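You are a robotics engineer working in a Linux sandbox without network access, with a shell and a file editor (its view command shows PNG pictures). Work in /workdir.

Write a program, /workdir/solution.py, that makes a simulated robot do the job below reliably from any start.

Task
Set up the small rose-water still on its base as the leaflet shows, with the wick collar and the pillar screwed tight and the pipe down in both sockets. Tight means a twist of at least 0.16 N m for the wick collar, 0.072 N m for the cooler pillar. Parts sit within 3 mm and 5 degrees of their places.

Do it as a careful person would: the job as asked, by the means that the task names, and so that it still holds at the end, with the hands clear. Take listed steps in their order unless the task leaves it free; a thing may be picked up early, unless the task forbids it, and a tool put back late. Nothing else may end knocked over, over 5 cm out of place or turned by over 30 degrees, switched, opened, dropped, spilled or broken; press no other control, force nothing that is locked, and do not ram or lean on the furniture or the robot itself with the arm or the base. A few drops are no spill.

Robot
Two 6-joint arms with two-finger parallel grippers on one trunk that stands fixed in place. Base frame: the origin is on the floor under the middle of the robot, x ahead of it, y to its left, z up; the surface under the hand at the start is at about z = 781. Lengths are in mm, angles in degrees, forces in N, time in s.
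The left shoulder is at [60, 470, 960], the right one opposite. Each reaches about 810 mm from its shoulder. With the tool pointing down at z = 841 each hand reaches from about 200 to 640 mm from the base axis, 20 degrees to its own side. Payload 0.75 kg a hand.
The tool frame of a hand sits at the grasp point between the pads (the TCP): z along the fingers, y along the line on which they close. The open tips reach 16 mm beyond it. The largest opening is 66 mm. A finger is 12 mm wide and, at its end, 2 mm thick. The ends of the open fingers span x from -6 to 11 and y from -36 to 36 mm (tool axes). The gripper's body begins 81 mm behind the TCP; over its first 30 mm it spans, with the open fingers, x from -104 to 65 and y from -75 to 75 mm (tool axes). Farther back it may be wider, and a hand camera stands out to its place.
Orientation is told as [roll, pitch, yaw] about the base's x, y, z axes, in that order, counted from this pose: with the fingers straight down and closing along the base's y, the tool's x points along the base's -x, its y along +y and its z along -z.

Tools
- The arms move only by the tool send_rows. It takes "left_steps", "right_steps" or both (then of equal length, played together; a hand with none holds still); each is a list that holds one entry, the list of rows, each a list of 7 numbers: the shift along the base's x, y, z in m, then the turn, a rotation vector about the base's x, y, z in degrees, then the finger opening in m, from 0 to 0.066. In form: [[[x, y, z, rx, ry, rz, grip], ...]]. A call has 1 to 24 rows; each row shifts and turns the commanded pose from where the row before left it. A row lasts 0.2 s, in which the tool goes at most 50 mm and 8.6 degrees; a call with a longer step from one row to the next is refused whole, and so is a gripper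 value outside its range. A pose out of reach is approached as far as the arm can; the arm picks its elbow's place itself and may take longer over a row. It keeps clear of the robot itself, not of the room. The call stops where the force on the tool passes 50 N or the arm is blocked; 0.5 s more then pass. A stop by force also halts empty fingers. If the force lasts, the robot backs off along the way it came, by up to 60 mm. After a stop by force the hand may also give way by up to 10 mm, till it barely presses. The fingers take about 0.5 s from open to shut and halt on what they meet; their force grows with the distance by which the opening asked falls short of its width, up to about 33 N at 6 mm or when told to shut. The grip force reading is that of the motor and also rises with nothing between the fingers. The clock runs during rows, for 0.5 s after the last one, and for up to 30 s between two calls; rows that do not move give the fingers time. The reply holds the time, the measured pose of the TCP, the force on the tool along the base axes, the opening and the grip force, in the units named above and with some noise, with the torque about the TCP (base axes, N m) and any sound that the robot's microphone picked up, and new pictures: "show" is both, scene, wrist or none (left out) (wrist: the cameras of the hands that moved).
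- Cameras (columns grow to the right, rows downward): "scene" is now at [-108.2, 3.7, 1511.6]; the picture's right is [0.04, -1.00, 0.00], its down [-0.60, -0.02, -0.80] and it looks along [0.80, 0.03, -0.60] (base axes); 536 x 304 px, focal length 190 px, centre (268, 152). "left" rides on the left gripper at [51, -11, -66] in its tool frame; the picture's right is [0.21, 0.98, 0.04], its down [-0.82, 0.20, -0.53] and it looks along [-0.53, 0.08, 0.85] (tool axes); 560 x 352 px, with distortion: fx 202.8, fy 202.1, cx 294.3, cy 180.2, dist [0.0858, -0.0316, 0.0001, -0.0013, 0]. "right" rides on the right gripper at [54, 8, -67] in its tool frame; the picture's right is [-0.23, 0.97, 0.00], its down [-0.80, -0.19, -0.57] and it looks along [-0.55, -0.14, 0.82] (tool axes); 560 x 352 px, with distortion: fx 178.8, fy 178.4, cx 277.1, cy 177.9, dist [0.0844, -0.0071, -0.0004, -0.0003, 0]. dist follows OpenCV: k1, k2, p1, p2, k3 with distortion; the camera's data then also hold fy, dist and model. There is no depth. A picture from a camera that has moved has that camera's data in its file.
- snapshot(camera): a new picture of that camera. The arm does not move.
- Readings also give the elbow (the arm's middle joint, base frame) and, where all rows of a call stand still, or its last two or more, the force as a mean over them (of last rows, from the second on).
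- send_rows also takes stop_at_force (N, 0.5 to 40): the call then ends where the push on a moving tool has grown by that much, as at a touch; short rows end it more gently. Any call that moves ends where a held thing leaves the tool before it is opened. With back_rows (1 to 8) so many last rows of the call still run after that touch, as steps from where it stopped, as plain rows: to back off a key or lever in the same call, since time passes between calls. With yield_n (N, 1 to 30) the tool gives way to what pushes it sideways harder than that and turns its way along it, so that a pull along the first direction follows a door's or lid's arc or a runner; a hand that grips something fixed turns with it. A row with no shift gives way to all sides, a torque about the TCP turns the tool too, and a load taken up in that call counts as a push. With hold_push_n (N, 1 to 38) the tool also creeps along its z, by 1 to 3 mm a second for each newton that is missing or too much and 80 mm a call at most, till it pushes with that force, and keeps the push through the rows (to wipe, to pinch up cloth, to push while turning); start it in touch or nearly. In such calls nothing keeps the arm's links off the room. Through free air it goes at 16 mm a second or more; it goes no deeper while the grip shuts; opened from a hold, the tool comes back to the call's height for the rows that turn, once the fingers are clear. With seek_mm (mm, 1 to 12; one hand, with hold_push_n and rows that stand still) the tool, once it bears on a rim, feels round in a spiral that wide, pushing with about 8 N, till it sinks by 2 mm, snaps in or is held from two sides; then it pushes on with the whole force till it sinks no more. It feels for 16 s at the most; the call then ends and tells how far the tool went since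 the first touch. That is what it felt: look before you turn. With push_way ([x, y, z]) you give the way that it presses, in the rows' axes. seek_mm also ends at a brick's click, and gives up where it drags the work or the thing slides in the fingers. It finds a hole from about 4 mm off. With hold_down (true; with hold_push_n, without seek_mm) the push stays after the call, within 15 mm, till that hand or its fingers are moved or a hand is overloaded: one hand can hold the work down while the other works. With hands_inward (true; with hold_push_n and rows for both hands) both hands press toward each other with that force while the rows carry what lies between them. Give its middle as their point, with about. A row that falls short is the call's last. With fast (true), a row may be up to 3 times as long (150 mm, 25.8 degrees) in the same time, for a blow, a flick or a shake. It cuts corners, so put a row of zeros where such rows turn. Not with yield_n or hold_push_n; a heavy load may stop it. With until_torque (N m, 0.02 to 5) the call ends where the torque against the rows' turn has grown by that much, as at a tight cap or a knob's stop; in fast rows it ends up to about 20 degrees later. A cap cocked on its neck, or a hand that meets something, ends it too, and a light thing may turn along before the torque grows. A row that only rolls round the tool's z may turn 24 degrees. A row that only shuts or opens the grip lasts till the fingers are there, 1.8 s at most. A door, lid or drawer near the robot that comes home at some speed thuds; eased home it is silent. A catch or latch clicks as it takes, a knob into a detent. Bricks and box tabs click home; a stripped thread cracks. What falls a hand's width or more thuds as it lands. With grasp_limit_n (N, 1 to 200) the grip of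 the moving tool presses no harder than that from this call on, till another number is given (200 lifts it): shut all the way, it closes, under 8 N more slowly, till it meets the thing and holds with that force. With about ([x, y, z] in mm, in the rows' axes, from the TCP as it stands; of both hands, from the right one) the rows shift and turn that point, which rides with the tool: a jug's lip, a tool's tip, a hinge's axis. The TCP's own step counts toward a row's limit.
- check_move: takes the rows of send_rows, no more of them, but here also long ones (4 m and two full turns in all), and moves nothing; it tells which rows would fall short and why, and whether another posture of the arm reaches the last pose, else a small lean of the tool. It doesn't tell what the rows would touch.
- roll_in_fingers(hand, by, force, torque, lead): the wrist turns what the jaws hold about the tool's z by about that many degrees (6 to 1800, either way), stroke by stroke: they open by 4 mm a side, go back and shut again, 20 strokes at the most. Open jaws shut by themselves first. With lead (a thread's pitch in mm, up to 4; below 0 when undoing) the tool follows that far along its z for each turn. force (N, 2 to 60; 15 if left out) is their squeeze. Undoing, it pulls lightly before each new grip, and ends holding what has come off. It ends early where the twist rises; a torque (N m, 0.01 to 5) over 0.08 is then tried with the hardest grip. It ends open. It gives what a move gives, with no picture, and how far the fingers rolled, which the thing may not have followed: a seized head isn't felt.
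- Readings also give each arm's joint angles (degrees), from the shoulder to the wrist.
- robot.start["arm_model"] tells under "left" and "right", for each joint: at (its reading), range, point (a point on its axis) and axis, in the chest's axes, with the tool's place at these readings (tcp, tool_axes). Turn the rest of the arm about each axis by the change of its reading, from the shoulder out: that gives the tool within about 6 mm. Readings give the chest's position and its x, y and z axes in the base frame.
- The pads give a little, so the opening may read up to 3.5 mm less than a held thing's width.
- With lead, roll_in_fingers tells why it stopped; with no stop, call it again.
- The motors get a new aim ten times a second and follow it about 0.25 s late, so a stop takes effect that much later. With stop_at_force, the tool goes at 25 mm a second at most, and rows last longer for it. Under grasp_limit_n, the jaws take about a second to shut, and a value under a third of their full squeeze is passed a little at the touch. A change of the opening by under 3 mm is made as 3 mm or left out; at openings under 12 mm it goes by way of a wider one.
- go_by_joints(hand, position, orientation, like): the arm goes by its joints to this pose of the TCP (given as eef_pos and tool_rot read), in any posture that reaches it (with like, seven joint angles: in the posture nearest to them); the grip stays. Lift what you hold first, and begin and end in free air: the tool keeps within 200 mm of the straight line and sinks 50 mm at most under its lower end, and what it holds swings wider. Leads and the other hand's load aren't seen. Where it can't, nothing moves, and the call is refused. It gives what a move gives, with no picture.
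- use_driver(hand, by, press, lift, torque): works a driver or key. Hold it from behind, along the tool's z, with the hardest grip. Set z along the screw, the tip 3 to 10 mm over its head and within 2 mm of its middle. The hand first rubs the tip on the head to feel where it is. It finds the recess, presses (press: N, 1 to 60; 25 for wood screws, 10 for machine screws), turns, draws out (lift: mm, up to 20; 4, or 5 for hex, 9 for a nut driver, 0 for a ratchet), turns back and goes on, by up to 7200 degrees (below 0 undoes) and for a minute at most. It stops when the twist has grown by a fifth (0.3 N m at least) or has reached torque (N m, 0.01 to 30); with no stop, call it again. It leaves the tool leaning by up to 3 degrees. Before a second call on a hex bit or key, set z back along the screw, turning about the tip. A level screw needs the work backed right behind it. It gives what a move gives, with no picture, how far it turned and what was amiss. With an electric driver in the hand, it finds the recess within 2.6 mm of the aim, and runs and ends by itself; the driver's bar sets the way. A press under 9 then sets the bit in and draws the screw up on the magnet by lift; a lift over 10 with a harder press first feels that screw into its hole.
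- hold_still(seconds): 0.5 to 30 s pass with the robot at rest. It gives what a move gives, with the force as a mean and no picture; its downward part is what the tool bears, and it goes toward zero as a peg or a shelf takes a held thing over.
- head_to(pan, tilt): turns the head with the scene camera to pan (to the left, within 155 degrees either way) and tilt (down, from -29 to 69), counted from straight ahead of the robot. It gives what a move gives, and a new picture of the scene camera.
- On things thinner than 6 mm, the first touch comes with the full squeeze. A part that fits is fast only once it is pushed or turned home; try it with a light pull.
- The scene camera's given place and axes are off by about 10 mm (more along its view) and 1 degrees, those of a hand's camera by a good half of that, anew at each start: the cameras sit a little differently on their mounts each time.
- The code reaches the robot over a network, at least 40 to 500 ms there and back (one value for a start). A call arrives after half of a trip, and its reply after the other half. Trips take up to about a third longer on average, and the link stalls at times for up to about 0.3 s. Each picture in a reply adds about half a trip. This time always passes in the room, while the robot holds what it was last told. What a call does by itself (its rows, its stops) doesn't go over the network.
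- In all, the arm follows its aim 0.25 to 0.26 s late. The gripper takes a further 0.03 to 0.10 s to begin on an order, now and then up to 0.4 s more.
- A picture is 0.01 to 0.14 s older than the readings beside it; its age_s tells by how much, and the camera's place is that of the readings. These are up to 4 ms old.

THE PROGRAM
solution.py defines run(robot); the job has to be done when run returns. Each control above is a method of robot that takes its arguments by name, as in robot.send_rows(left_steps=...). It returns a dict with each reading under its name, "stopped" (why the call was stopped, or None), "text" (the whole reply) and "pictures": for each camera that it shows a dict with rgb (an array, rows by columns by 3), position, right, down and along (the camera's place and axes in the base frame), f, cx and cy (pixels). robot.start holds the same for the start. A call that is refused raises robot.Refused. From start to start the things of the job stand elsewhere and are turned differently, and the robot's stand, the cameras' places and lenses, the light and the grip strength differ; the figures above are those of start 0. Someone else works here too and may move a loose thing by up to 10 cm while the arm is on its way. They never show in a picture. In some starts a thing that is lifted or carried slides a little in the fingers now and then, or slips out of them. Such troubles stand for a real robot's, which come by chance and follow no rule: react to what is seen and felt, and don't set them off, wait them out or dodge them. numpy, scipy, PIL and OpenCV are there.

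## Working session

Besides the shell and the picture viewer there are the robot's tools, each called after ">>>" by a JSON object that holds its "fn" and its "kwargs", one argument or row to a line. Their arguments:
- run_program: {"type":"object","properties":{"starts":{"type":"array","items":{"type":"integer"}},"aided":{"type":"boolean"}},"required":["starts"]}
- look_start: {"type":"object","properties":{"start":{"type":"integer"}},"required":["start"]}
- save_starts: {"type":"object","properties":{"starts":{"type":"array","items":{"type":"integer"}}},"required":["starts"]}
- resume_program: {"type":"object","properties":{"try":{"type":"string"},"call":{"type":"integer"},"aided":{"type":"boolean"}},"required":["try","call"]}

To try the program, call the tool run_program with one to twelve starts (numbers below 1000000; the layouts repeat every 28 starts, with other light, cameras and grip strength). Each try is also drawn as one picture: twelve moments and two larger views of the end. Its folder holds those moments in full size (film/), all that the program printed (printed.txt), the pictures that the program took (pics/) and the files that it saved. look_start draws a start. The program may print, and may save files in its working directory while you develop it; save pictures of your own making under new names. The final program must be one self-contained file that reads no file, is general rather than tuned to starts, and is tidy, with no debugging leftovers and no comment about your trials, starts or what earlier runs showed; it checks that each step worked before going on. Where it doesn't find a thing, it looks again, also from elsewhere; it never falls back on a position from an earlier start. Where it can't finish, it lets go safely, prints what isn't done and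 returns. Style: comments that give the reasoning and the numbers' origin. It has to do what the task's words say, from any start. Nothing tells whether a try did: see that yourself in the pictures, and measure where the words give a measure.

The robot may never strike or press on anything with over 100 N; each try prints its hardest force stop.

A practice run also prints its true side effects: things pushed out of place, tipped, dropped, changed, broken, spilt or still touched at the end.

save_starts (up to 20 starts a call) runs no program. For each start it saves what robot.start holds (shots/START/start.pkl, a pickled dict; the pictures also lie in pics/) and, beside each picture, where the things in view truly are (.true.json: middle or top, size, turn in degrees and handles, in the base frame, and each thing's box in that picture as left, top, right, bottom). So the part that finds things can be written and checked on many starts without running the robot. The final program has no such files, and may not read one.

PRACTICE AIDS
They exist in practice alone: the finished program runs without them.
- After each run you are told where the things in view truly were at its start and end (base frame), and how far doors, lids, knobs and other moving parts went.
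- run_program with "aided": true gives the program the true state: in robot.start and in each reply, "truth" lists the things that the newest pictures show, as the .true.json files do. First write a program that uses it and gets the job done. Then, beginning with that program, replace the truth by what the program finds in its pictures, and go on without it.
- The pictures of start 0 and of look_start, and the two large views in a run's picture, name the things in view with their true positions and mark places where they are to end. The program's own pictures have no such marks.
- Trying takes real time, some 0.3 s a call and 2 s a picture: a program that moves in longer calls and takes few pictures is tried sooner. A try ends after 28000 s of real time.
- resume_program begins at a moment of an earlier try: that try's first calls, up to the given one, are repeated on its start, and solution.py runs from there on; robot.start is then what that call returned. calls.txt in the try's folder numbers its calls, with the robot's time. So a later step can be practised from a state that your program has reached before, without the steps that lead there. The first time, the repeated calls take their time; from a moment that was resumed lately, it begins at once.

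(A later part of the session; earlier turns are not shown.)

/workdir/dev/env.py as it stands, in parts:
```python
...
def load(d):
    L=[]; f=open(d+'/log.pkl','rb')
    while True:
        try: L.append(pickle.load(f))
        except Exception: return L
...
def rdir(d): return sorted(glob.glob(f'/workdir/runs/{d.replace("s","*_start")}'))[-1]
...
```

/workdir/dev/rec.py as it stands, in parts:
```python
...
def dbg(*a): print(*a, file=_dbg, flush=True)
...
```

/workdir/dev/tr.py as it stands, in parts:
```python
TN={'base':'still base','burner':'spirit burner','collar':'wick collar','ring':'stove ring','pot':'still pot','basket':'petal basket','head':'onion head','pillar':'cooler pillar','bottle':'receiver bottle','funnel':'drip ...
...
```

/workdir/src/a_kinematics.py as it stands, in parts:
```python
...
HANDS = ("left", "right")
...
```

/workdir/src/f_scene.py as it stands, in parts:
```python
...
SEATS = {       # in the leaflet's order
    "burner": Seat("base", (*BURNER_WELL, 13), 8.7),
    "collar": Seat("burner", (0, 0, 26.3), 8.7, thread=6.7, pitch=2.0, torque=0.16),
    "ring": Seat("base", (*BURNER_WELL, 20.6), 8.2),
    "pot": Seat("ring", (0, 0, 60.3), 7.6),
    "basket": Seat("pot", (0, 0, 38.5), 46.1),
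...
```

```bash
cd /workdir/dev; cat > dt.py <<'E'
from env import *
d,name,lo,hi=sys.argv[1],sys.argv[2],int(sys.argv[3]),int(sys.argv[4]); L=load(rdir(d)); T={}; off=int(sys.argv[5]) if len(sys.argv)>5 else 0
for i,(n,a,r) in enumerate(L,off):
    for t in r.get('truth') or []: T[t['name']]=t
    if lo<=i<=hi and n=='send_rows':
        h=[h for h in HANDS if h+'_steps' in a][0]; t=T[TN[name]]; p=T[TN[SEATS[name].parent]]
        print(i,h[0],np.array(r[h+'_eef_pos']),np.array(r[h+'_tool_rot']),'F',np.round(r[h+'_contact_force']),'T',np.array(r[h+'_ft_torque']),r[h+'_finger_gap'],np.array(t['centre']),t['yaw'],t['tilt'],'|',np.array(p['centre']),p['tilt'])
E
python3 dt.py 040s17 drum 1159 1174;  python3 dt.py 040s20 drum 1046 1063; cat ../src/g_room.py
```

```text
1159 r [ 473.6 -118.4 1047.7] [  2.1 -22.   21.5] F [3. 2. 1.] T [0.   0.14 0.02] 21.9 [ 496. -124.  996.] -88.0 0 | [ 535. -120.  891.] 0
1160 r [ 473.7 -118.5 1045.8] [  2.  -21.8  21.5] F [-1.  1.  2.] T [-0.24  0.24 -0.05] 21.9 [ 496. -124.  994.] -88.0 0 | [ 535. -120.  891.] 0
1161 r [ 473.9 -118.1 1042.8] [  2.  -21.8  21.6] F [3. 2. 4.] T [-0.23  0.24 -0.02] 21.9 [ 496. -124.  991.] -88.0 0 | [ 535. -120.  891.] 0
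1162 r [ 474.  -118.  1039.5] [  2.  -21.9  21.6] F [2. 2. 4.] T [-0.21  0.2  -0.05] 21.9 [ 496. -123.  988.] -88.0 0 | [ 535. -120.  891.] 0
1163 r [ 474.1 -117.4 1036.3] [  2.  -21.9  21.6] F [6. 4. 5.] T [-0.11  0.09  0.  ] 21.9 [ 497. -122.  985.] -87.0 1 | [ 535. -120.  891.] 0
1164 r [ 473.5 -117.6 1031.2] [  1.9 -21.7  21.7] F [8. 6. 5.] T [-0.07  0.11  0.02] 21.9 [ 497. -122.  980.] -87.0 2 | [ 535. -120.  891.] 0
1165 r [ 473.6 -117.6 1025. ] [  2.  -21.8  21.7] F [15. 13.  3.] T [-0.06  0.1   0.08] 21.9 [ 497. -122.  974.] -86.0 2 | [ 535. -120.  891.] 0
1166 r [ 473.9 -118.  1022. ] [  2.  -21.8  21.7] F [12. 13.  4.] T [-0.14  0.11  0.09] 21.9 [ 497. -122.  971.] -86.0 2 | [ 535. -120.  891.] 0
1167 r [ 473.8 -118.5 1018.5] [  1.9 -21.8  21.7] F [8. 7. 4.] T [-0.13  0.08  0.1 ] 21.9 [ 497. -122.  968.] -86.0 2 | [ 535. -120.  891.] 0
1168 r [ 473.7 -118.3 1015.9] [  1.9 -21.7  21.7] F [ 2.  0. -1.] T [ 0.2  -0.14  0.16] 21.9 [ 497. -122.  965.] -86.0 2 | [ 535. -120.  891.] 0
1169 r [ 473.7 -118.7 1015.1] [  1.9 -21.7  21.7] F [7. 6. 4.] T [-0.04  0.09  0.07] 21.9 [ 497. -122.  964.] -86.0 2 | [ 535. -120.  891.] 0
1170 r [ 473.8 -118.7 1014.7] [  1.8 -21.8  21.8] F [ 6.  6. 10.] T [-0.42  0.3   0.03] 21.9 [ 497. -123.  964.] -86.0 3 | [ 535. -120.  891.] 0
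1171 r [ 473.8 -118.6 1014.6] [  1.9 -21.8  21.7] F [5. 4. 9.] T [-0.38  0.28  0.  ] 21.9 [ 497. -122.  964.] -86.0 2 | [ 535. -120.  891.] 0
1172 r [ 473.9 -118.4 1014.2] [  1.9 -21.8  21.7] F [-5. -4. -0.] T [-0.18 -0.03  0.04] 21.9 [ 497. -122.  964.] -86.0 2 | [ 535. -120.  891.] 0
1173 r [ 473.9 -118.4 1014.2] [  1.9 -21.8  21.7] F [-4. -4.  1.] T [-0.05 -0.05  0.  ] 35.7 [ 497. -120.  963.] -89.0 3 | [ 535. -120.  891.] 0
1174 r [ 462.2 -120.5 1068.5] [  1.9 -22.4  21.7] F [-0. -0. -6.] T [ 0.22 -0.14  0.02] 35.7 [ 497. -120.  963.] -89.0 3 | [ 535. -120.  891.] 0
1046 r [ 556.4  -24.4 1021.3] [ -3.7 -47.8  70.8] F [11.  9.  1.] T [-0.25  0.19  0.12] 20.9 [582. -24. 984.] -73.0 1 | [620. -13. 884.] 0
1047 r [ 557.   -25.8 1020. ] [ -3.6 -47.6  70.8] F [ 5.  4. -4.] T [ 0.08 -0.21 -0.15] 20.9 [582. -25. 982.] -73.0 0 | [620. -13. 884.] 0
1048 r [ 557.3  -25.7 1015.5] [ -3.8 -47.7  71. ] F [7. 5. 3.] T [-0.15  0.16  0.14] 20.9 [583. -25. 978.] -73.0 1 | [620. -13. 884.] 0
1049 r [ 556.8  -25.  1015.5] [ -4.  -47.8  71.1] F [ 9.  5. -0.] T [-0.05  0.05  0.11] 20.9 [582. -25. 978.] -73.0 1 | [620. -13. 884.] 0
1050 r [ 556.8  -24.2 1015. ] [ -4.2 -47.9  71.2] F [-0. -2.  2.] T [-0.1   0.19  0.11] 20.9 [583. -24. 977.] -73.0 1 | [620. -13. 884.] 0
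1051 r [ 556.4  -23.9 1014.5] [ -4.4 -47.9  71.7] F [-0. -2.  1.] T [ 0.09 -0.47 -0.19] 20.9 [582. -24. 977.] -73.0 1 | [620. -13. 884.] 0
1052 r [ 556.2  -24.2 1014. ] [ -4.2 -47.7  71.5] F [10.  7.  3.] T [ 0.05 -0.07  0.01] 20.9 [582. -24. 976.] -73.0 2 | [620. -13. 884.] 0
1053 r [ 556.7  -24.9 1011.1] [ -4.4 -47.8  71.6] F [11.  7.  6.] T [-0.1  -0.16  0.13] 20.9 [584. -24. 974.] -74.0 3 | [620. -13. 884.] 0
1054 r [ 556.3  -25.2 1006.9] [ -4.5 -47.7  71.8] F [10.  7.  4.] T [-0.05 -0.13  0.18] 20.9 [584. -24. 970.] -74.0 4 | [620. -13. 884.] 0
1055 r [ 556.1  -24.9 1003.3] [ -4.3 -47.8  71.8] F [-4. -3. -0.] T [ 0.33 -0.44 -0.05] 20.9 [584. -24. 966.] -74.0 4 | [620. -13. 884.] 0
1056 r [ 555.7  -24.7 1000.9] [ -4.4 -47.8  71.8] F [7. 3. 5.] T [-0.05 -0.15  0.2 ] 20.9 [584. -24. 964.] -75.0 4 | [620. -14. 884.] 0
1057 r [555.9 -24.2 999.8] [ -4.5 -48.   71.8] F [10.  4. 11.] T [-0.58 -0.05  0.03] 20.9 [584. -23. 963.] -75.0 4 | [620. -13. 884.] 0
1058 r [555.7 -24.4 999.7] [ -4.6 -48.   72.1] F [ 6.  2. 10.] T [-0.39 -0.16 -0.12] 20.9 [584. -24. 963.] -74.0 4 | [619. -14. 884.] 0
1059 r [555.8 -24.5 999.7] [ -4.7 -47.9  72.2] F [-8. -8.  2.] T [-0.13 -0.08  0.12] 20.9 [584. -24. 963.] -74.0 4 | [619. -14. 884.] 0
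1060 r [555.8 -24.4 999.7] [ -4.6 -47.9  72.1] F [-5. -5.  5.] T [-0.11 -0.41 -0.22] 20.9 [584. -24. 963.] -74.0 4 | [619. -14. 884.] 0
1061 r [556.  -24.4 999.4] [ -4.5 -47.9  72. ] F [11.  5. 15.] T [-0.57 -0.18 -0.01] 20.9 [584. -24. 963.] -74.0 4 | [619. -14. 884.] 0
1062 r [555.9 -24.4 999.6] [ -4.7 -47.7  72.2] F [-13.  -9.  -3.] T [ 0.22 -0.25 -0.1 ] 20.9 [584. -24. 963.] -74.0 4 | [620. -14. 884.] 0
1063 r [555.5 -24.  999.7] [ -4.5 -47.7  72. ] F [-7. -6. -1.] T [ 0.   -0.14 -0.02] 35.0 [584. -24. 962.] -74.0 4 | [620. -14. 884.] 0
# ======================================================================================
# Room for the arms
# ======================================================================================

def ball_row(first, last, count):
    return np.linspace(first, last, count)


# The hand as balls (x, y, z, radius) in its tool frame: the fingers' rail, the small camera, the large
# one with its mount, and the wrist motor; then one finger by its edges, with y counted from its pad.
HAND_BALLS = np.vstack([ball_row((x, -62, -90, 20), (x, 62, -90, 20), 6) for x in (-20, 10)]
                       + [ball_row((52, 0, -80, 21), (35, 0, -105, 25), 2),
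                          ball_row((-90, 0, -119, 37), (-50, 0, -125, 30), 2),
                          ball_row((0, 0, -125, 42), (0, 0, -200, 45), 3)])
FINGER_BALLS = np.vstack([ball_row((2.5 + 2.5 * side, 1, 15, 1), (2 + 24 * side, y, -56, 5), 11)
                          for side in (-1, 1) for y in (10, 27)])
JOINT_LIMITS = np.array([[-70, -60, 21, -162, 15, -162], [110, 66.5, 165, 162, 120, 162]])    # plans leave room to correct


def within_limits(q):
    return ((q > JOINT_LIMITS[0]) & (q < JOINT_LIMITS[1])).all(-1)


def tool_balls(gap):
    return np.vstack([HAND_BALLS] + [(FINGER_BALLS + [0, gap / 2, 0, 0]) * [1, side, 1, 1] for side in (-1, 1)])


def arm_balls(arm, q, balls):
    """Centres and radii of the forearm's balls and of these balls that ride on the tool."""
    elbow, wrist, _ = forward(arm.hand, q + arm.errors[:6])
    forearm = np.stack(np.linspace(elbow, wrist, 7), -2)
    return (np.concatenate([forearm, transform(true_tool(arm.hand, arm.errors, q), balls[:, :3])], -2),
            np.r_[np.full(7, 42.0), balls[:, 3]])


def ball_gap(first, second):
    """The least distance between two sets of balls; either may come in batches."""
    a, b = first[0].astype(np.float32), second[0].astype(np.float32)
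    gaps = -2 * a @ np.swapaxes(b, -1, -2)
    gaps += (a * a).sum(-1)[..., None] + 1
    gaps += (b * b).sum(-1)[..., None, :]
    return (np.sqrt(gaps, out=gaps) - (first[1][:, None] + second[1]).astype(np.float32)).min((-1, -2))


def load_balls(thing, tool):
    points = transform(inverse(tool), thing.at(thing.shape.skin))
    points = points[np.unique(np.rint(points / 14), axis=0, return_index=True)[1]]
    return np.c_[points, np.full(len(points), 3.0)]


def hand_and_load(arm):
    return np.vstack([tool_balls(arm.gap)] + ([load_balls(arm.load, arm.tool)] if arm.load else []))


def inward(arm, tool):
    return unit((shoulder(arm.hand) - tool[:3, 3]) * [1, 1, 0])


PARKED = np.array([0.0, -22, 100, 0, 85, 0])
CLUTTER_SIZE = 22.0       # how far a foreign thing is taken to reach beyond the landmarks on it


class Room:
    """What an arm has to keep clear of: the table with its boards, the things, the clutter, the other arm."""

    def __init__(self, scene, arm, taken=None, other_at=None):
        self.arm, self.load, self.table, self.slabs = arm, taken or arm.load, scene.table, scene.slabs()
        self.carried = [thing for thing in scene.others(None) if thing.goes_with(arm)]
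        skins = [thing.at(thing.shape.skin) for thing in scene.others(None)
                 if thing not in self.carried and not thing.goes_with(taken)]
        centres, radii = arm_balls(arm.other, arm.other.q if other_at is None else other_at, tool_balls(arm.other.gap))
        self.other = centres[radii > 10], radii[radii > 10]
        self.trees = [(cKDTree(np.vstack(skins), balanced_tree=False, compact_nodes=False), 0.0),
                      (cKDTree(scene.clutter), CLUTTER_SIZE), (cKDTree(centres[radii <= 10]), 3.0)]

    def distance(self, points, enough):
        return np.min([points[..., 2] - self.table] + [slab.distance(points) for slab in self.slabs]
                      + [tree.query(points, distance_upper_bound=enough + size)[0] - size for tree, size in self.trees], 0)

    def clearance(self, q, balls, enough=25.0):
        centres, radii = arm_balls(self.arm, q, balls)
        gaps = [(self.distance(centres[..., group, :], radii[group].max() + enough) - radii[group]).min(-1)
                for group in (radii <= 10, radii > 10)]
        return np.minimum(np.min(gaps + [ball_gap((centres, radii), self.other)], 0), enough)

    def route(self, goal):
        """Stations of a free way to a posture: straight if possible, else drawn back or lifted at either end.
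        With them comes the share of the wanted margin that the way keeps."""
        arm = self.arm
        balls = np.vstack([tool_balls(max(arm.gap, arm.opening))] + [load_balls(thing, arm.tool) for thing in self.carried])
        ends = np.array([arm.wanted, goal])
        tools = true_tool(arm.hand, arm.errors, ends)
        # The margin is small at the ends, so that a hand can leave a tight spot. It grows to 25 mm on the way,
        # where the arm is fast and strays most.
        least = np.clip(self.clearance(ends, balls) - 1, [-np.inf, 0], 4)

        def retreats(q, tool):
            ways = np.array([UP, inward(arm, tool), -tool[:3, 2]])
            shifts = [(50, 0, 0), (10, 0, 70), (40, 60, 0), (110, 20, 0), (40, 0, 130), (80, 140, 0), (170, 70, 0),
                      (250, 100, 0)] @ ways
            return [q, *filter(within_limits, arm.joints_for(moved(tool, shifts))), np.r_[q[0], PARKED[1:]]]

        def spare(a, b):
            way = np.linspace(a, b, int(np.abs((b - a) * [1, 1, 1, .4, .4, .3]).max() / 0.4) + 2)
            away = [norm(difference(true_tool(arm.hand, arm.errors, way), tool) * [1, 1, 1, 2, 2, 2]) for tool in tools]
            margin = np.minimum((least[:, None] + 0.2 * np.array(away)).min(0), 25)
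            some = (margin < 18) | (np.arange(len(way)) % 4 == 0)
            gaps = self.clearance(way[some], balls) - margin[some]
            return 1 + (gaps / (1.5 + 0.8 * np.maximum(margin[some], 0))).min(initial=0)

        outs, ins = ([(q, spare(end, q)) for q in retreats(end, tool)] for end, tool in zip(ends, tools))
        ways = sorted(((np.array([arm.wanted, a, b, goal]), min(x, y)) for a, x in outs for b, y in ins),
                      key=lambda way: np.abs(np.diff(way[0], axis=0)).max(1).sum())
        best, most = None, 0.0
        for way, room in ways:
            if room > most + 0.04 and (room := min(room, spare(way[1], way[2]))) > most + 0.04:
                best, most = way[1:], room
        if most < 0.8: dbg("   route", round(most, 2), least.round(1))  # dbg
        if best is None:
            raise Failure(f"the {arm.hand} arm has no free way")
        return best, most
```

```bash
cd /workdir; sed -n 40,260p src/f_scene.py
```

```text
    tilt, roll = np.meshgrid(np.arange(0, 181, 3), [0] if shape.round else np.arange(0, 360, 10))
    rots = about(1, tilt.ravel()) @ about(2, roll.ravel())
    ups = rots[:, 2]
    areas = norm(np.cross(*np.swapaxes(np.diff(shape.triangles, axis=1), 0, 1)))
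    corners = np.unique(shape.triangles.reshape(-1, 3), axis=0) - areas @ shape.triangles.mean(1) / areas.sum()
    heights = -(ups @ corners.T).min(1).round(3)
    nearby = cKDTree(ups).query_ball_point(ups, 0.12 if shape.round else 0.3, return_sorted=True)
    return [rots[k] for k, near in enumerate(nearby) if near[heights[near].argmin()] == k and ups[k, 2] < 0.99]


class Slab:
    """A board, or the plate of the base: the frame in the middle of its top, and half its length and width."""

    def __init__(self, frame, half):
        self.frame, self.half = frame, half

    def beyond(self, points):
        local = (points - self.frame[:3, 3]) @ self.frame[:3, :3]
        return np.concatenate([np.abs(local[..., :2]) - self.half, local[..., 2:]], -1)

    def distance(self, points):
        beyond = self.beyond(points)
        return norm(np.maximum(beyond, 0)) + np.minimum(beyond.max(-1), 0)


def find_board(views, spots, top):
    """The rectangle round these spots, at this height, whose sides show best."""
    yaws, margins = np.arange(0, 360, 1.5), np.arange(12, 130, 2)
    outward, along = np.moveaxis(about(2, yaws)[..., :2], -1, 0)
    offsets = (outward @ spots.T).max(1)[:, None] + margins
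    stretch = np.linspace((along @ spots.T).min(1), (along @ spots.T).max(1), 10).T
    points = offsets[..., None, None] * outward[:, None, None] + (stretch[..., None] * along[:, None])[:, None]
    pairs = np.stack([points, points + along[:, None, None]], -2) + top * UP
    shows = sum(edge_support(view, transform(inverse(view.frame), pairs).astype(np.float32))[0].sum(-1)
                for view in views)
    sides = shows.max(1).reshape(4, -1).sum(0).argmax() + len(yaws) // 4 * np.arange(4)
    # Of several clear edges the nearest is the board's own.
    clear = np.minimum(shows[sides], 0.6 * shows[sides].max(1, keepdims=True))
    high, low = offsets[sides, clear.argmax(1)].reshape(2, 2) + 2
    return Slab(pose(rot=about(2, yaws[sides[0]])) @ pose([*(high - low) / 2, top]), (high + low) / 2)


class Scene:
    def __init__(self):
        self.things, self.lost, self.boards, self.clutter = {}, set(), [], np.zeros((0, 3))
        self.table, self.front, self.scale = None, None, 1.0

    def others(self, thing):
        """All other things whose places are known."""
        return [other for other in self.things.values()
                if other is not thing and not any(other.goes_with(lost) for lost in self.lost - {thing})]

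    def slabs(self):
        base = self.things["base"]
        return self.boards + [Slab(moved(base.frame, self.scale * BASE_TOP * UP), self.scale * BASE_HALF)]

    def ground(self, spots, margin=0.0):
        """The points of the table or the slabs at these spots, with the slabs made larger by a margin."""
        points = np.c_[spots, np.full(len(spots), self.table)]
        for slab in self.slabs():
            points[slab.beyond(points)[:, :2].max(1) < margin, 2] = slab.frame[2, 3]
        return points

    def seat(self, name):
        """The frame that a part is to have. Round parts on the base take their bearing from it."""
        seat, base = SEATS[name], self.things["base"]
        parent = self.things[seat.parent]
        place, rot = parent.frame[:3, 3], (base if parent.goes_with(base) else parent).frame[:3, :3]
        if name == "pipe" and self.seated("drum"):
            first, second = self.things["head"].at(72 * UP), self.things["drum"].at(78 * UP)      # in the sockets
            return pose([*(first + second)[:2] / 2, base.at(seat.place)[2]], about(2, heading(second - first)))
        return pose(place, rot) @ pose(self.scale * seat.place)

    def seated(self, name):
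        return self.things[name].carrier is self.things[SEATS[name].parent]

    def misfit(self, name):
        """How far a part is beside its seat, above it, and turned from it."""
        thing, lead = self.things[name], self.scale * SEATS[name].lead
        frame = pose(-lead) @ inverse(self.seat(name)) @ thing.frame @ pose(lead)
        angle = angle_between(frame[:3, 2], UP) if thing.shape.round else norm(turn_vector(frame[:3, :3]))
        return norm(frame[:2, 3]), frame[2, 3], angle

    def covered(self, thing):
        """A part inside or under others shows too little to be judged, and it cannot have left."""
        return thing.name in COVERS and self.seated(COVERS[thing.name])

    def gone(self, thing, views):
        """Whether these pictures show the thing's place well, and nothing like it there."""
        before = thing.local
        share, length = fit(thing, views, [1.5, 1.5, 1.5, 0, 0, 0, 0], self.others(thing))
        thing.local = before
        if length > 150 and share < 0.35: dbg("   gone?", thing.name, round(share, 2), round(length))  # dbg
        return length > 150 and share < 0.55 * SURE

    def overlaps(self, thing):
        """Whether the thing shares its room with another part, as it does when taken for one that looks alike."""
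        skins = [other.at(other.shape.skin) for other in self.others(thing)
                 if other.name != "base" and not other.goes_with(thing) and norm(other.middle - thing.middle) < 150]
        return bool(skins) and np.mean(cKDTree(np.vstack(skins)).query(thing.at(thing.shape.skin[::7]))[0] < 4) > 0.12

    def search(self, thing, views, spots, turns=(np.eye(3),)):
        """Put a thing where it matches best, resting on one of these spots in one of these turns with any yaw.
        Tells whether that match is a sure one."""
        middle, frames = thing.scale * thing.shape.middle, []
        for rot in turns:
            edge = (thing.scale * thing.shape.edge - middle) @ rot.T
            places = spots - edge[:, 2].min() * UP
            any_yaw = thing.shape.round and abs(rot[2, 2]) > 0.99
            for yaw in [0] if any_yaw else np.arange(0, 360, np.degrees(1.5 * GRID_STEP / norm(edge[:, :2]).max())):
                frames.append(likeliest(thing, pose(places, about(2, yaw) @ rot) @ pose(-middle), views,
                                        3 + 40 // len(views), len(spots) // (15 if any_yaw else 100)))
        return self.settle(thing, views, np.vstack(frames))

    def settle(self, thing, views, frames):
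        """Refine the likeliest of these frames, and leave the thing in the first one that proves a sure match."""
        middle = thing.scale * thing.shape.middle
        frames = likeliest(thing, likeliest(thing, frames, views, 20, 600), views, 64, 600)
        found = []
        while len(frames) and len(found) < 6:
            thing.frame = frames[0]
            lean = 0 if thing.frame[2, 2] > 0.99 else 8
            shake(thing, views, [4, 4, 3, lean, lean, 300 / thing.shape.radius], tries=200)
            if not thing.shape.round:
                thing.frame = likeliest(thing, thing.frame @ pose(rot=about(2, np.arange(0, 360, 3))), views, 64, 1)[0]
            shake(thing, views, [2, 2, 2, lean, lean, 150 / thing.shape.radius], tries=200)
            found.append(thing.frame)
            frames = frames[(norm((frames - frames[0])[:, :3] @ [*middle, 1]) > 20)
                            | (angle_between(frames[:, :3, 2], frames[0, :3, 2]) > 35)]
        for frame in likeliest(thing, np.array(found), views, 64, 6):
            thing.frame, lean = frame, 0 if frame[2, 2] > 0.99 else 4
            share = fit(thing, views, [2, 2, 2, lean, lean, 3, 0], self.others(thing))[0]
            dbg("   found?", thing.name, thing.middle.round(), angle_between(thing.frame[:3, 2], UP).round(), likeness(thing, thing.frame[None], views).round(2), round(share, 2), self.overlaps(thing))
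            if share > SURE and share * likeness(thing, thing.frame[None], views) > 0.08 and not self.overlaps(thing):
                return True
        return False

    def find(self, thing, views):
        """Look all over the table for a thing, however it may stand or lie, and else for where it is caught on its seat."""
        self.lost.add(thing)
        trials = [(spots_near(thing.middle, 260, self.table), [np.eye(3)])]
        if thing.name != "base":
            spots = np.unique(np.vstack([self.ground(TABLE_GRID, margin) for margin in (-15, 15)]), axis=0)
            trials = [(spots, [np.eye(3), *lying_turns(thing.shape)])]
            if thing.name in HOLE_DEPTHS:
                trials.append((spots[spots[:, 2] > self.table] - HOLE_DEPTHS[thing.name] * UP, [np.eye(3)]))
        found = [thing.frame for spots, turns in trials if self.search(thing, views, spots, turns)]
        if not found and thing.name in SEATS:
            steps = RANDOM.uniform([-15, -15, -3, -30, -30, -30], [15, 15, SEATS[thing.name].depth + 5, 30, 30, 30], (15000, 6))
            middle = pose(thing.scale * thing.shape.middle)
            frames = self.seat(thing.name) @ middle @ pose(steps[:, :3], turn(steps[:, 3:])) @ inverse(middle)
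            found = [thing.frame] if self.settle(thing, views, likeliest(thing, frames, views, 6, 2000)) else []
        if found:
            thing.frame = likeliest(thing, np.array(found), views, 64, 1)[0]
            self.lost.remove(thing)

    def explore(self, views, landmarks):
        """Find the table's height, the size of the kit, the boards and the parts on them."""
        self.things = {name: Thing(name, np.eye(4)) for name in ("base", *SEATS)}
        self.lost, self.boards = set(self.things.values()), []
        # Most landmarks lie on the table or on the boards. The table is near 781, give or take 1 cm for the
        # robot's stand and as much for the calibration.
        levels = np.arange(758.0, 805)
        heights = landmarks[norm(landmarks[:, :2] - [450, 0]) < 550, 2] - levels[:, None]
        self.table = levels[sum(np.exp(-((heights - top) / 3) ** 2) for top in (0, BASE_TOP, BOARD_TOP)).sum(1).argmax()]
        base = self.things["base"]
        for base.scale in (1.0, 0.97, 1.03):
            if self.search(base, views, spots_near([530, 0], 260, self.table)):
                break
        else:
            raise Failure("the base is nowhere to be seen")
        for _ in range(2):
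            fit(base, views, [2, 2, 3, 0, 0, 2, 3])
        self.table, self.scale = base.frame[2, 3], base.scale
        self.lost.remove(base)
        for thing in self.lost:
            thing.scale = self.scale
        for group in (("pot", "ring", "head", "burner", "basket"), ("pillar", "bottle", "drum", "pipe", "collar")):
            places = []
            for thing in map(self.things.get, group):
                height = self.table + BOARD_TOP - HOLE_DEPTHS.get(thing.name, 0)
                area = (np.mean(places, 0), 260) if places else (base.middle, 700)
                if self.search(thing, views, spots_near(*area, height)):
                    self.lost.remove(thing)
                    places.append(thing.frame[:3, 3])
            if len(places) < 3:
                raise Failure(f"the board of the {group[0]} is nowhere to be seen")
            self.boards.append(find_board(views, np.array(places), self.table + self.scale * BOARD_TOP))
        pipe = self.things["pipe"]
        pipe.frame = likeliest(Thing("pipe ends", pipe.frame, self.scale), pipe.frame @ pose(rot=about(2, [0, 180])),
                               views, 64, 1)[0]
        for thing in [thing for thing in self.things.values() if thing in self.lost]:
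            self.find(thing, views)
        self.front = min(thing.middle[0] for thing in self.others(None))
        skins = cKDTree(np.vstack([thing.at(thing.shape.skin) for thing in self.others(None)]))
        landmarks = landmarks[(landmarks[:, 2] > self.table + 35) & (skins.query(landmarks)[0] > 30)]
        # A lone landmark in the air is a false match.
        self.clutter = landmarks[(norm(landmarks - landmarks[:, None]) < 45).sum(1) >= 3]

    def review(self, views, arms):
        """Check all things that no hand has against new pictures, and search for those that are gone."""
        things = [thing for thing in self.things.values() if thing.carrier not in arms]
        for thing in (thing for thing in things if thing.root not in self.lost):
            before, lean, yaw = thing.frame, 0 if thing.name == "base" else 2, 0 if thing.shape.round else 3
            spread = np.array([2, 2, 2, lean, lean, yaw])
            share, length = match(thing, views, spread, 5 * spread, self.others(thing), axes=before[:3, :3])
            dbg("   review", thing.name, round(share, 2), round(length), difference(thing.frame, before).round(1))
            judged = length > 150 and not self.covered(thing)
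            if judged and share < SURE:
                self.lost.add(thing)
            # The close look at a part in its seat counts for more than these far ones, unless it has clearly moved.
            if judged and share > SURE and (not thing.carrier or norm(difference(thing.frame, before)) > 8):
                thing.ride_on(None)
            else:
                thing.frame = before
        for thing in (thing for thing in things if thing in self.lost):
            thing.ride_on(None)
            self.find(thing, views)
        if self.things["base"] in self.lost:
            raise Failure("the base is nowhere to be seen")
```

```bash
cd /workdir; cat > dev/desc.sh <<'E'
#!/bin/bash
# desc.sh part runs...
p=$1; shift
for r in "$@"; do echo "== $r"; awk -v p="$p" '/^== /{f=($3==p && $2!="tighten")} f{print}' /workdir/runs/${r/s/_start}/dbg.txt | tr -d '[],' | awk '/^   down/{printf "%s/%s|%.0f ", $2,$3,$6; d=1; next} /pivot/{next} {if(d)print ""; d=0} /TRUE/{printf "T%s(%s %s %s y%s t%s) ", $2,$4,$5,$6,$8,$10} /FAIL|SOUND|spot/{print}' | cut -c1-${W:-200}; echo; done
E
chmod +x dev/desc.sh; dev/desc.sh pillar 040s2 040s3 040s5 040s14 040s17 040s20 040s24; dev/desc.sh pipe 040s2 040s3 040s5 040s24 039s18; sed -n '/^class View/,/^def /p' src/c_camera.py
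```

```text
== 040s2
T620(-0.2 3.9 12.5 y-32 t1) 0.5/10.2|4 0.5/10.1|5 0.2/10.3|7 0.3/10.2|8 0.4/10.2|6 0.7/10.2|8 
T632(-0.5 2.9 12.5 y-33 t1) 1.3/9.9|5 1.6/9.9|5 1.5/9.9|4 1.4/10.|6 1.2/10.1|5 1.1/10.1|6 
T647(0.5 2.6 11.5 y-33 t1) 1.2/10.6|4 1.6/10.2|4 1.3/10.4|6 1.2/10.4|4 0.7/10.4|7 0.4/10.4|6 
T659(-1.8 2.3 13.5 y-32 t1) 0.9/10.9|3 0.9/10.6|4 1./10.5|4 0.6/10.3|4 0.6/10.3|6 0.5/10.3|6 
T672(-1.1 1. 12.5 y-32 t1) 0.5/9.6|6 0.5/9.3|6 0.4/9.|7 0.4/8.8|8 0.6/8.6|7 1.1/8.6|8 
FAIL pillar the pillar does not go into its seat 678
T713(0.5 1.3 12.5 y-34 t1) 0.5/10.2|7 0.9/10.2|4 1.9/10.9|7 0.8/10.5|3 2.2/2.3|4 1.5/2.1|9 1.3/2.|10 
T727(0.2 0.4 4.5 y-34 t0) 

== 040s3
T546(-1.3 1.2 11.4 y-158 t1) 1.6/3.9|3 1.7/3.7|-0 0.3/3.9|1 0.3/3.9|-0 0.3/3.9|0 0.8/3.9|3 1./2.9|1 0.9/0.5|6 0.8/0.4|5 0.8/0.4|8 0.8/0.4|7 1./0.4|8 1.1/0.4|11 
T565(-0.3 -0.4 2.4 y-159 t0) 

== 040s5
T464(-1.3 -0.9 11.3 y95 t1) 0.2/8.1|5 0.3/8.1|2 2.1/8.3|1 0.9/3.8|2 1.1/3.5|2 0.5/2.|1 1.3/-0.1|5 1.5/-0.2|9 1.8/-0.2|11 
T479(-0.3 -0.7 3.3 y96 t0) 

== 040s14
T607(0.8 -0.2 12. y-5 t1) 0.3/7.7|3 0.8/5.4|3 0.7/2.4|4 1.1/0.1|4 0.7/0.1|4 0.6/0.|3 1.3/0.1|6 2./0.1|7 2.6/0.|8 2.4/-0.|9 
T623(-0.2 0. 3. y-4 t0) 

== 040s17
T525(2.5 1.6 15.6 y41 t0) 1./10.1|4 0.9/9.1|4 0.9/9.1|7 0.8/9.2|7 0.9/9.2|8 1.3/9.1|7 1.5/9.2|10 
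T542(0.3 -0.2 11.6 y42 t0) 1.2/8.1|7 1.1/7.7|6 0.5/4.1|4 0.1/1.|4 1.5/-0.1|4 1.3/-0.2|6 1.2/-0.2|5 1.1/-0.2|6 1./-0.2|8 0.8/-0.2|9 
T558(0.3 -0.2 3.6 y42 t0) 

== 040s20
T506(-2.7 1.8 15.7 y99 t1) 0.6/10.9|2 1.5/11.|3 0.8/8.|2 0.6/7.4|4 0.8/7.4|5 1.5/7.2|6 1.8/7.2|4 2./7.1|9 
T520(-2.4 2.8 15.7 y98 t1) 0.1/8.7|4 0.7/7.5|7 1.5/7.6|7 1.7/7.6|7 1./7.6|7 1./7.5|8 1./7.5|8 0.9/7.5|10 
T538(-1.2 3.4 14.7 y97 t0) 2.1/11.1|3 0.5/8.3|1 0.7/7.7|5 0.3/7.7|3 0.2/7.7|2 1.1/7.7|4 1.8/7.6|6 1.9/7.6|6 1.6/7.6|6 
T557(-2.1 3.7 13.7 y97 t1) 1.2/9.6|3 0.8/8.|5 0.8/7.8|6 0.9/7.8|3 0.8/7.8|5 0.8/7.8|6 0.8/7.8|5 0.9/8.|7 
T574(-3. 0.9 12.7 y97 t0) 0.9/8.|4 1.7/8.|3 2.2/7.9|4 1.9/7.8|8 1.6/7.9|6 0.7/7.8|8 0.1/7.8|7 
FAIL pillar the pillar does not go into its seat 581
T617(0.1 0.9 13.7 y117 t1) 0.8/8.3|3 1.2/7.5|4 1.2/7.5|4 1.6/0.9|1 0.2/0.2|5 0.3/-1.2|4 0.4/-1.2|5 1.2/-1.2|7 1.2/-1.1|5 1.1/-1.1|6 1./-1.1|5 1.1/-1.2|6 
T635(-0.2 -0.1 3.7 y116 t0) 

== 040s24
T500(1.1 0.8 12.6 y-103 t1) 2.3/11.|4 3.1/11.|2 3.1/11.|3 1.1/11.|2 2.6/11.|5 2.3/10.8|7 
T516(1.8 2. 12.6 y-103 t2) 2./11.8|8 1.1/11.7|9 1.2/11.7|9 1.3/11.8|10 
T530(-1.1 1.2 5.6 y-101 t1) 1.1/5.3|2 1.5/2.8|5 0.6/2.6|4 1.1/2.6|3 0.4/2.6|4 0.5/2.6|6 1.3/2.7|5 1.9/2.6|6 
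T544(0.5 -0.4 3.6 y-99 t0) 

== 040s2
T1272(-0.1 -0.1 18.9 y-1 t0) 0.4/16.9|5 0.9/14.2|5 0.9/10.6|0 0.4/8.4|1 0.1/5.8|4 0.4/4.5|4 0.2/4.3|5 0.2/2.7|5 0.6/0.2|6 
T1288(0.6 -1.3 -0.1 y-2 t3) 

== 040s3
T893(-2. -1.6 19.2 y0 t4) 0.6/20.1|5 1.6/23.4|-8 0.6/20.1|-8 0.6/15.3|5 0.2/14.|6 1.2/13.4|7 0.1/12.6|4 1.6/9.4|5 2.2/8.1|3 1.8/5.4|5 1.6/2.1|6 1.6/1.9|6 
T911(-0.1 -1.2 -0.8 y-1 t2) 

== 040s5
T928(0.9 -0.5 21. y-1 t3) 1./19.1|4 0.8/18.4|4 1./14.9|5 0.6/13.4|4 0.3/10.6|6 0.7/9.7|5 1.4/8.1|4 1./3.7|2 1.3/-1.8|4 
T943(-0. -0.9 -1. y-1 t2) 

== 040s24
T1068(1.1 -0.3 16.4 y0 t1) 0.4/16.2|2 1.5/14.9|3 0.1/9.3|-5 0.6/4.5|3 0.4/1.|3 0.4/0.|3 
T1080(0.1 -0.7 -0.6 y-1 t2) 

== 039s18
FAIL pipe the pipe has slipped out of the fingers 1036
T1145(0.2 -3.9 14.8 y0 t1) 0.4/15.3|3 1.3/12.7|5 0.5/7.8|4 0.6/7.1|4 1./5.1|4 1./2.5|2 0.5/0.2|6 
T1159(-0.7 -2.8 -1.2 y0 t2) 

class View:
    """One picture with its lens and the best known pose of its camera."""

    def __init__(self, name, reply):
        picture = reply["pictures"][name]
        self.name, self.rgb = name, np.asarray(picture["rgb"], np.uint8)
        self.fx, self.fy = float(picture["f"]), float(picture.get("fy", picture["f"]))
        self.cx, self.cy = float(picture["cx"]) - 0.5, float(picture["cy"]) - 0.5    # to pixel indices
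        self.dist = [float(term) for term in picture.get("dist", np.zeros(5))]
        u, _, v = np.linalg.svd(np.array([picture["right"], picture["down"], picture["along"]]).T)
        self.frame = pose(picture["position"], u @ v)
        if name in HANDS:
            self.q, self.gap = read_joints(name, reply), reply[name + "_finger_gap"]
            self.tool = forward(name, self.q)[2]
            self.bracket = inverse(self.tool) @ self.frame

    def placed(self, errors):
        """Poses of the tool and its camera on an arm with these errors."""
        tool = true_tool(self.name, errors, self.q)
        return tool, tool @ moved(self.bracket, errors[6:9]) @ pose(rot=turn(errors[9:12]))

    @property
    def eye(self):
        return self.frame[:3, 3]

    def lens(self, local):
        """Pixels of points in the camera's own frame; the lens law is cut off beyond the corners."""
        depth = np.maximum(local[..., 2], 1e-2)
        x, y = local[..., 0] / depth, local[..., 1] / depth
        k1, k2, p1, p2, k3 = self.dist
        r2 = x * x + y * y
        inside = r2 < 3.6
        r2 = np.minimum(r2, 3.6)
        gain = 1 + r2 * (k1 + r2 * (k2 + r2 * k3)) + inside * 2 * (p1 * y + p2 * x)
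        return np.stack([(x * gain + p2 * r2) * self.fx + self.cx, (y * gain + p1 * r2) * self.fy + self.cy], -1)

    def pixels(self, points):
        return self.lens((points - self.eye) @ self.frame[:3, :3])

    def cover(self, hulls):
        """Mask of the pixels that these convex bodies hide."""
        mask = np.zeros(self.rgb.shape[:2], np.uint8)
        for hull in hulls:
            # Points between the corners stand in for corners that lie behind the lens.
            share = np.linspace(0, 1, 12)[:, None, None, None]
            local = ((hull * share + hull[:, None] * (1 - share)).reshape(-1, 3) - self.eye) @ self.frame[:3, :3]
            local = local[local[:, 2] > 0.3 * norm(local)]
            if len(local) > 2:
                cv2.fillConvexPoly(mask, cv2.convexHull(np.rint(self.lens(local)).astype(np.int32)), 1)
        return mask

    @cached_property
    def free(self):
        return 1 - cv2.dilate(self.cover(self.fingers()), np.ones((3, 3)), borderType=cv2.BORDER_CONSTANT, borderValue=1)

    def sees(self, points):
        ahead = unit(points - self.eye) @ self.frame[:3, 2] > 0.5
        return ahead & (self.free[cells_of(self.free, self.pixels(points))] > 0)

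    @cached_property
    def edges(self):
        pixels, normals, strength = picture_edges(self.rgb)
        return cKDTree(edge_code(pixels, normals)), strength

    @cached_property
    def evidence(self):
        return edge_evidence(self.rgb)

    def fingers(self):
        if self.name not in HANDS:
            return []
        return [transform(self.tool, (hull + [0, self.gap / 2, 0]) * [1, side, 1])
                for hull in FINGER_HULLS for side in (-1, 1)]


def cells_of(picture, pixels):
```

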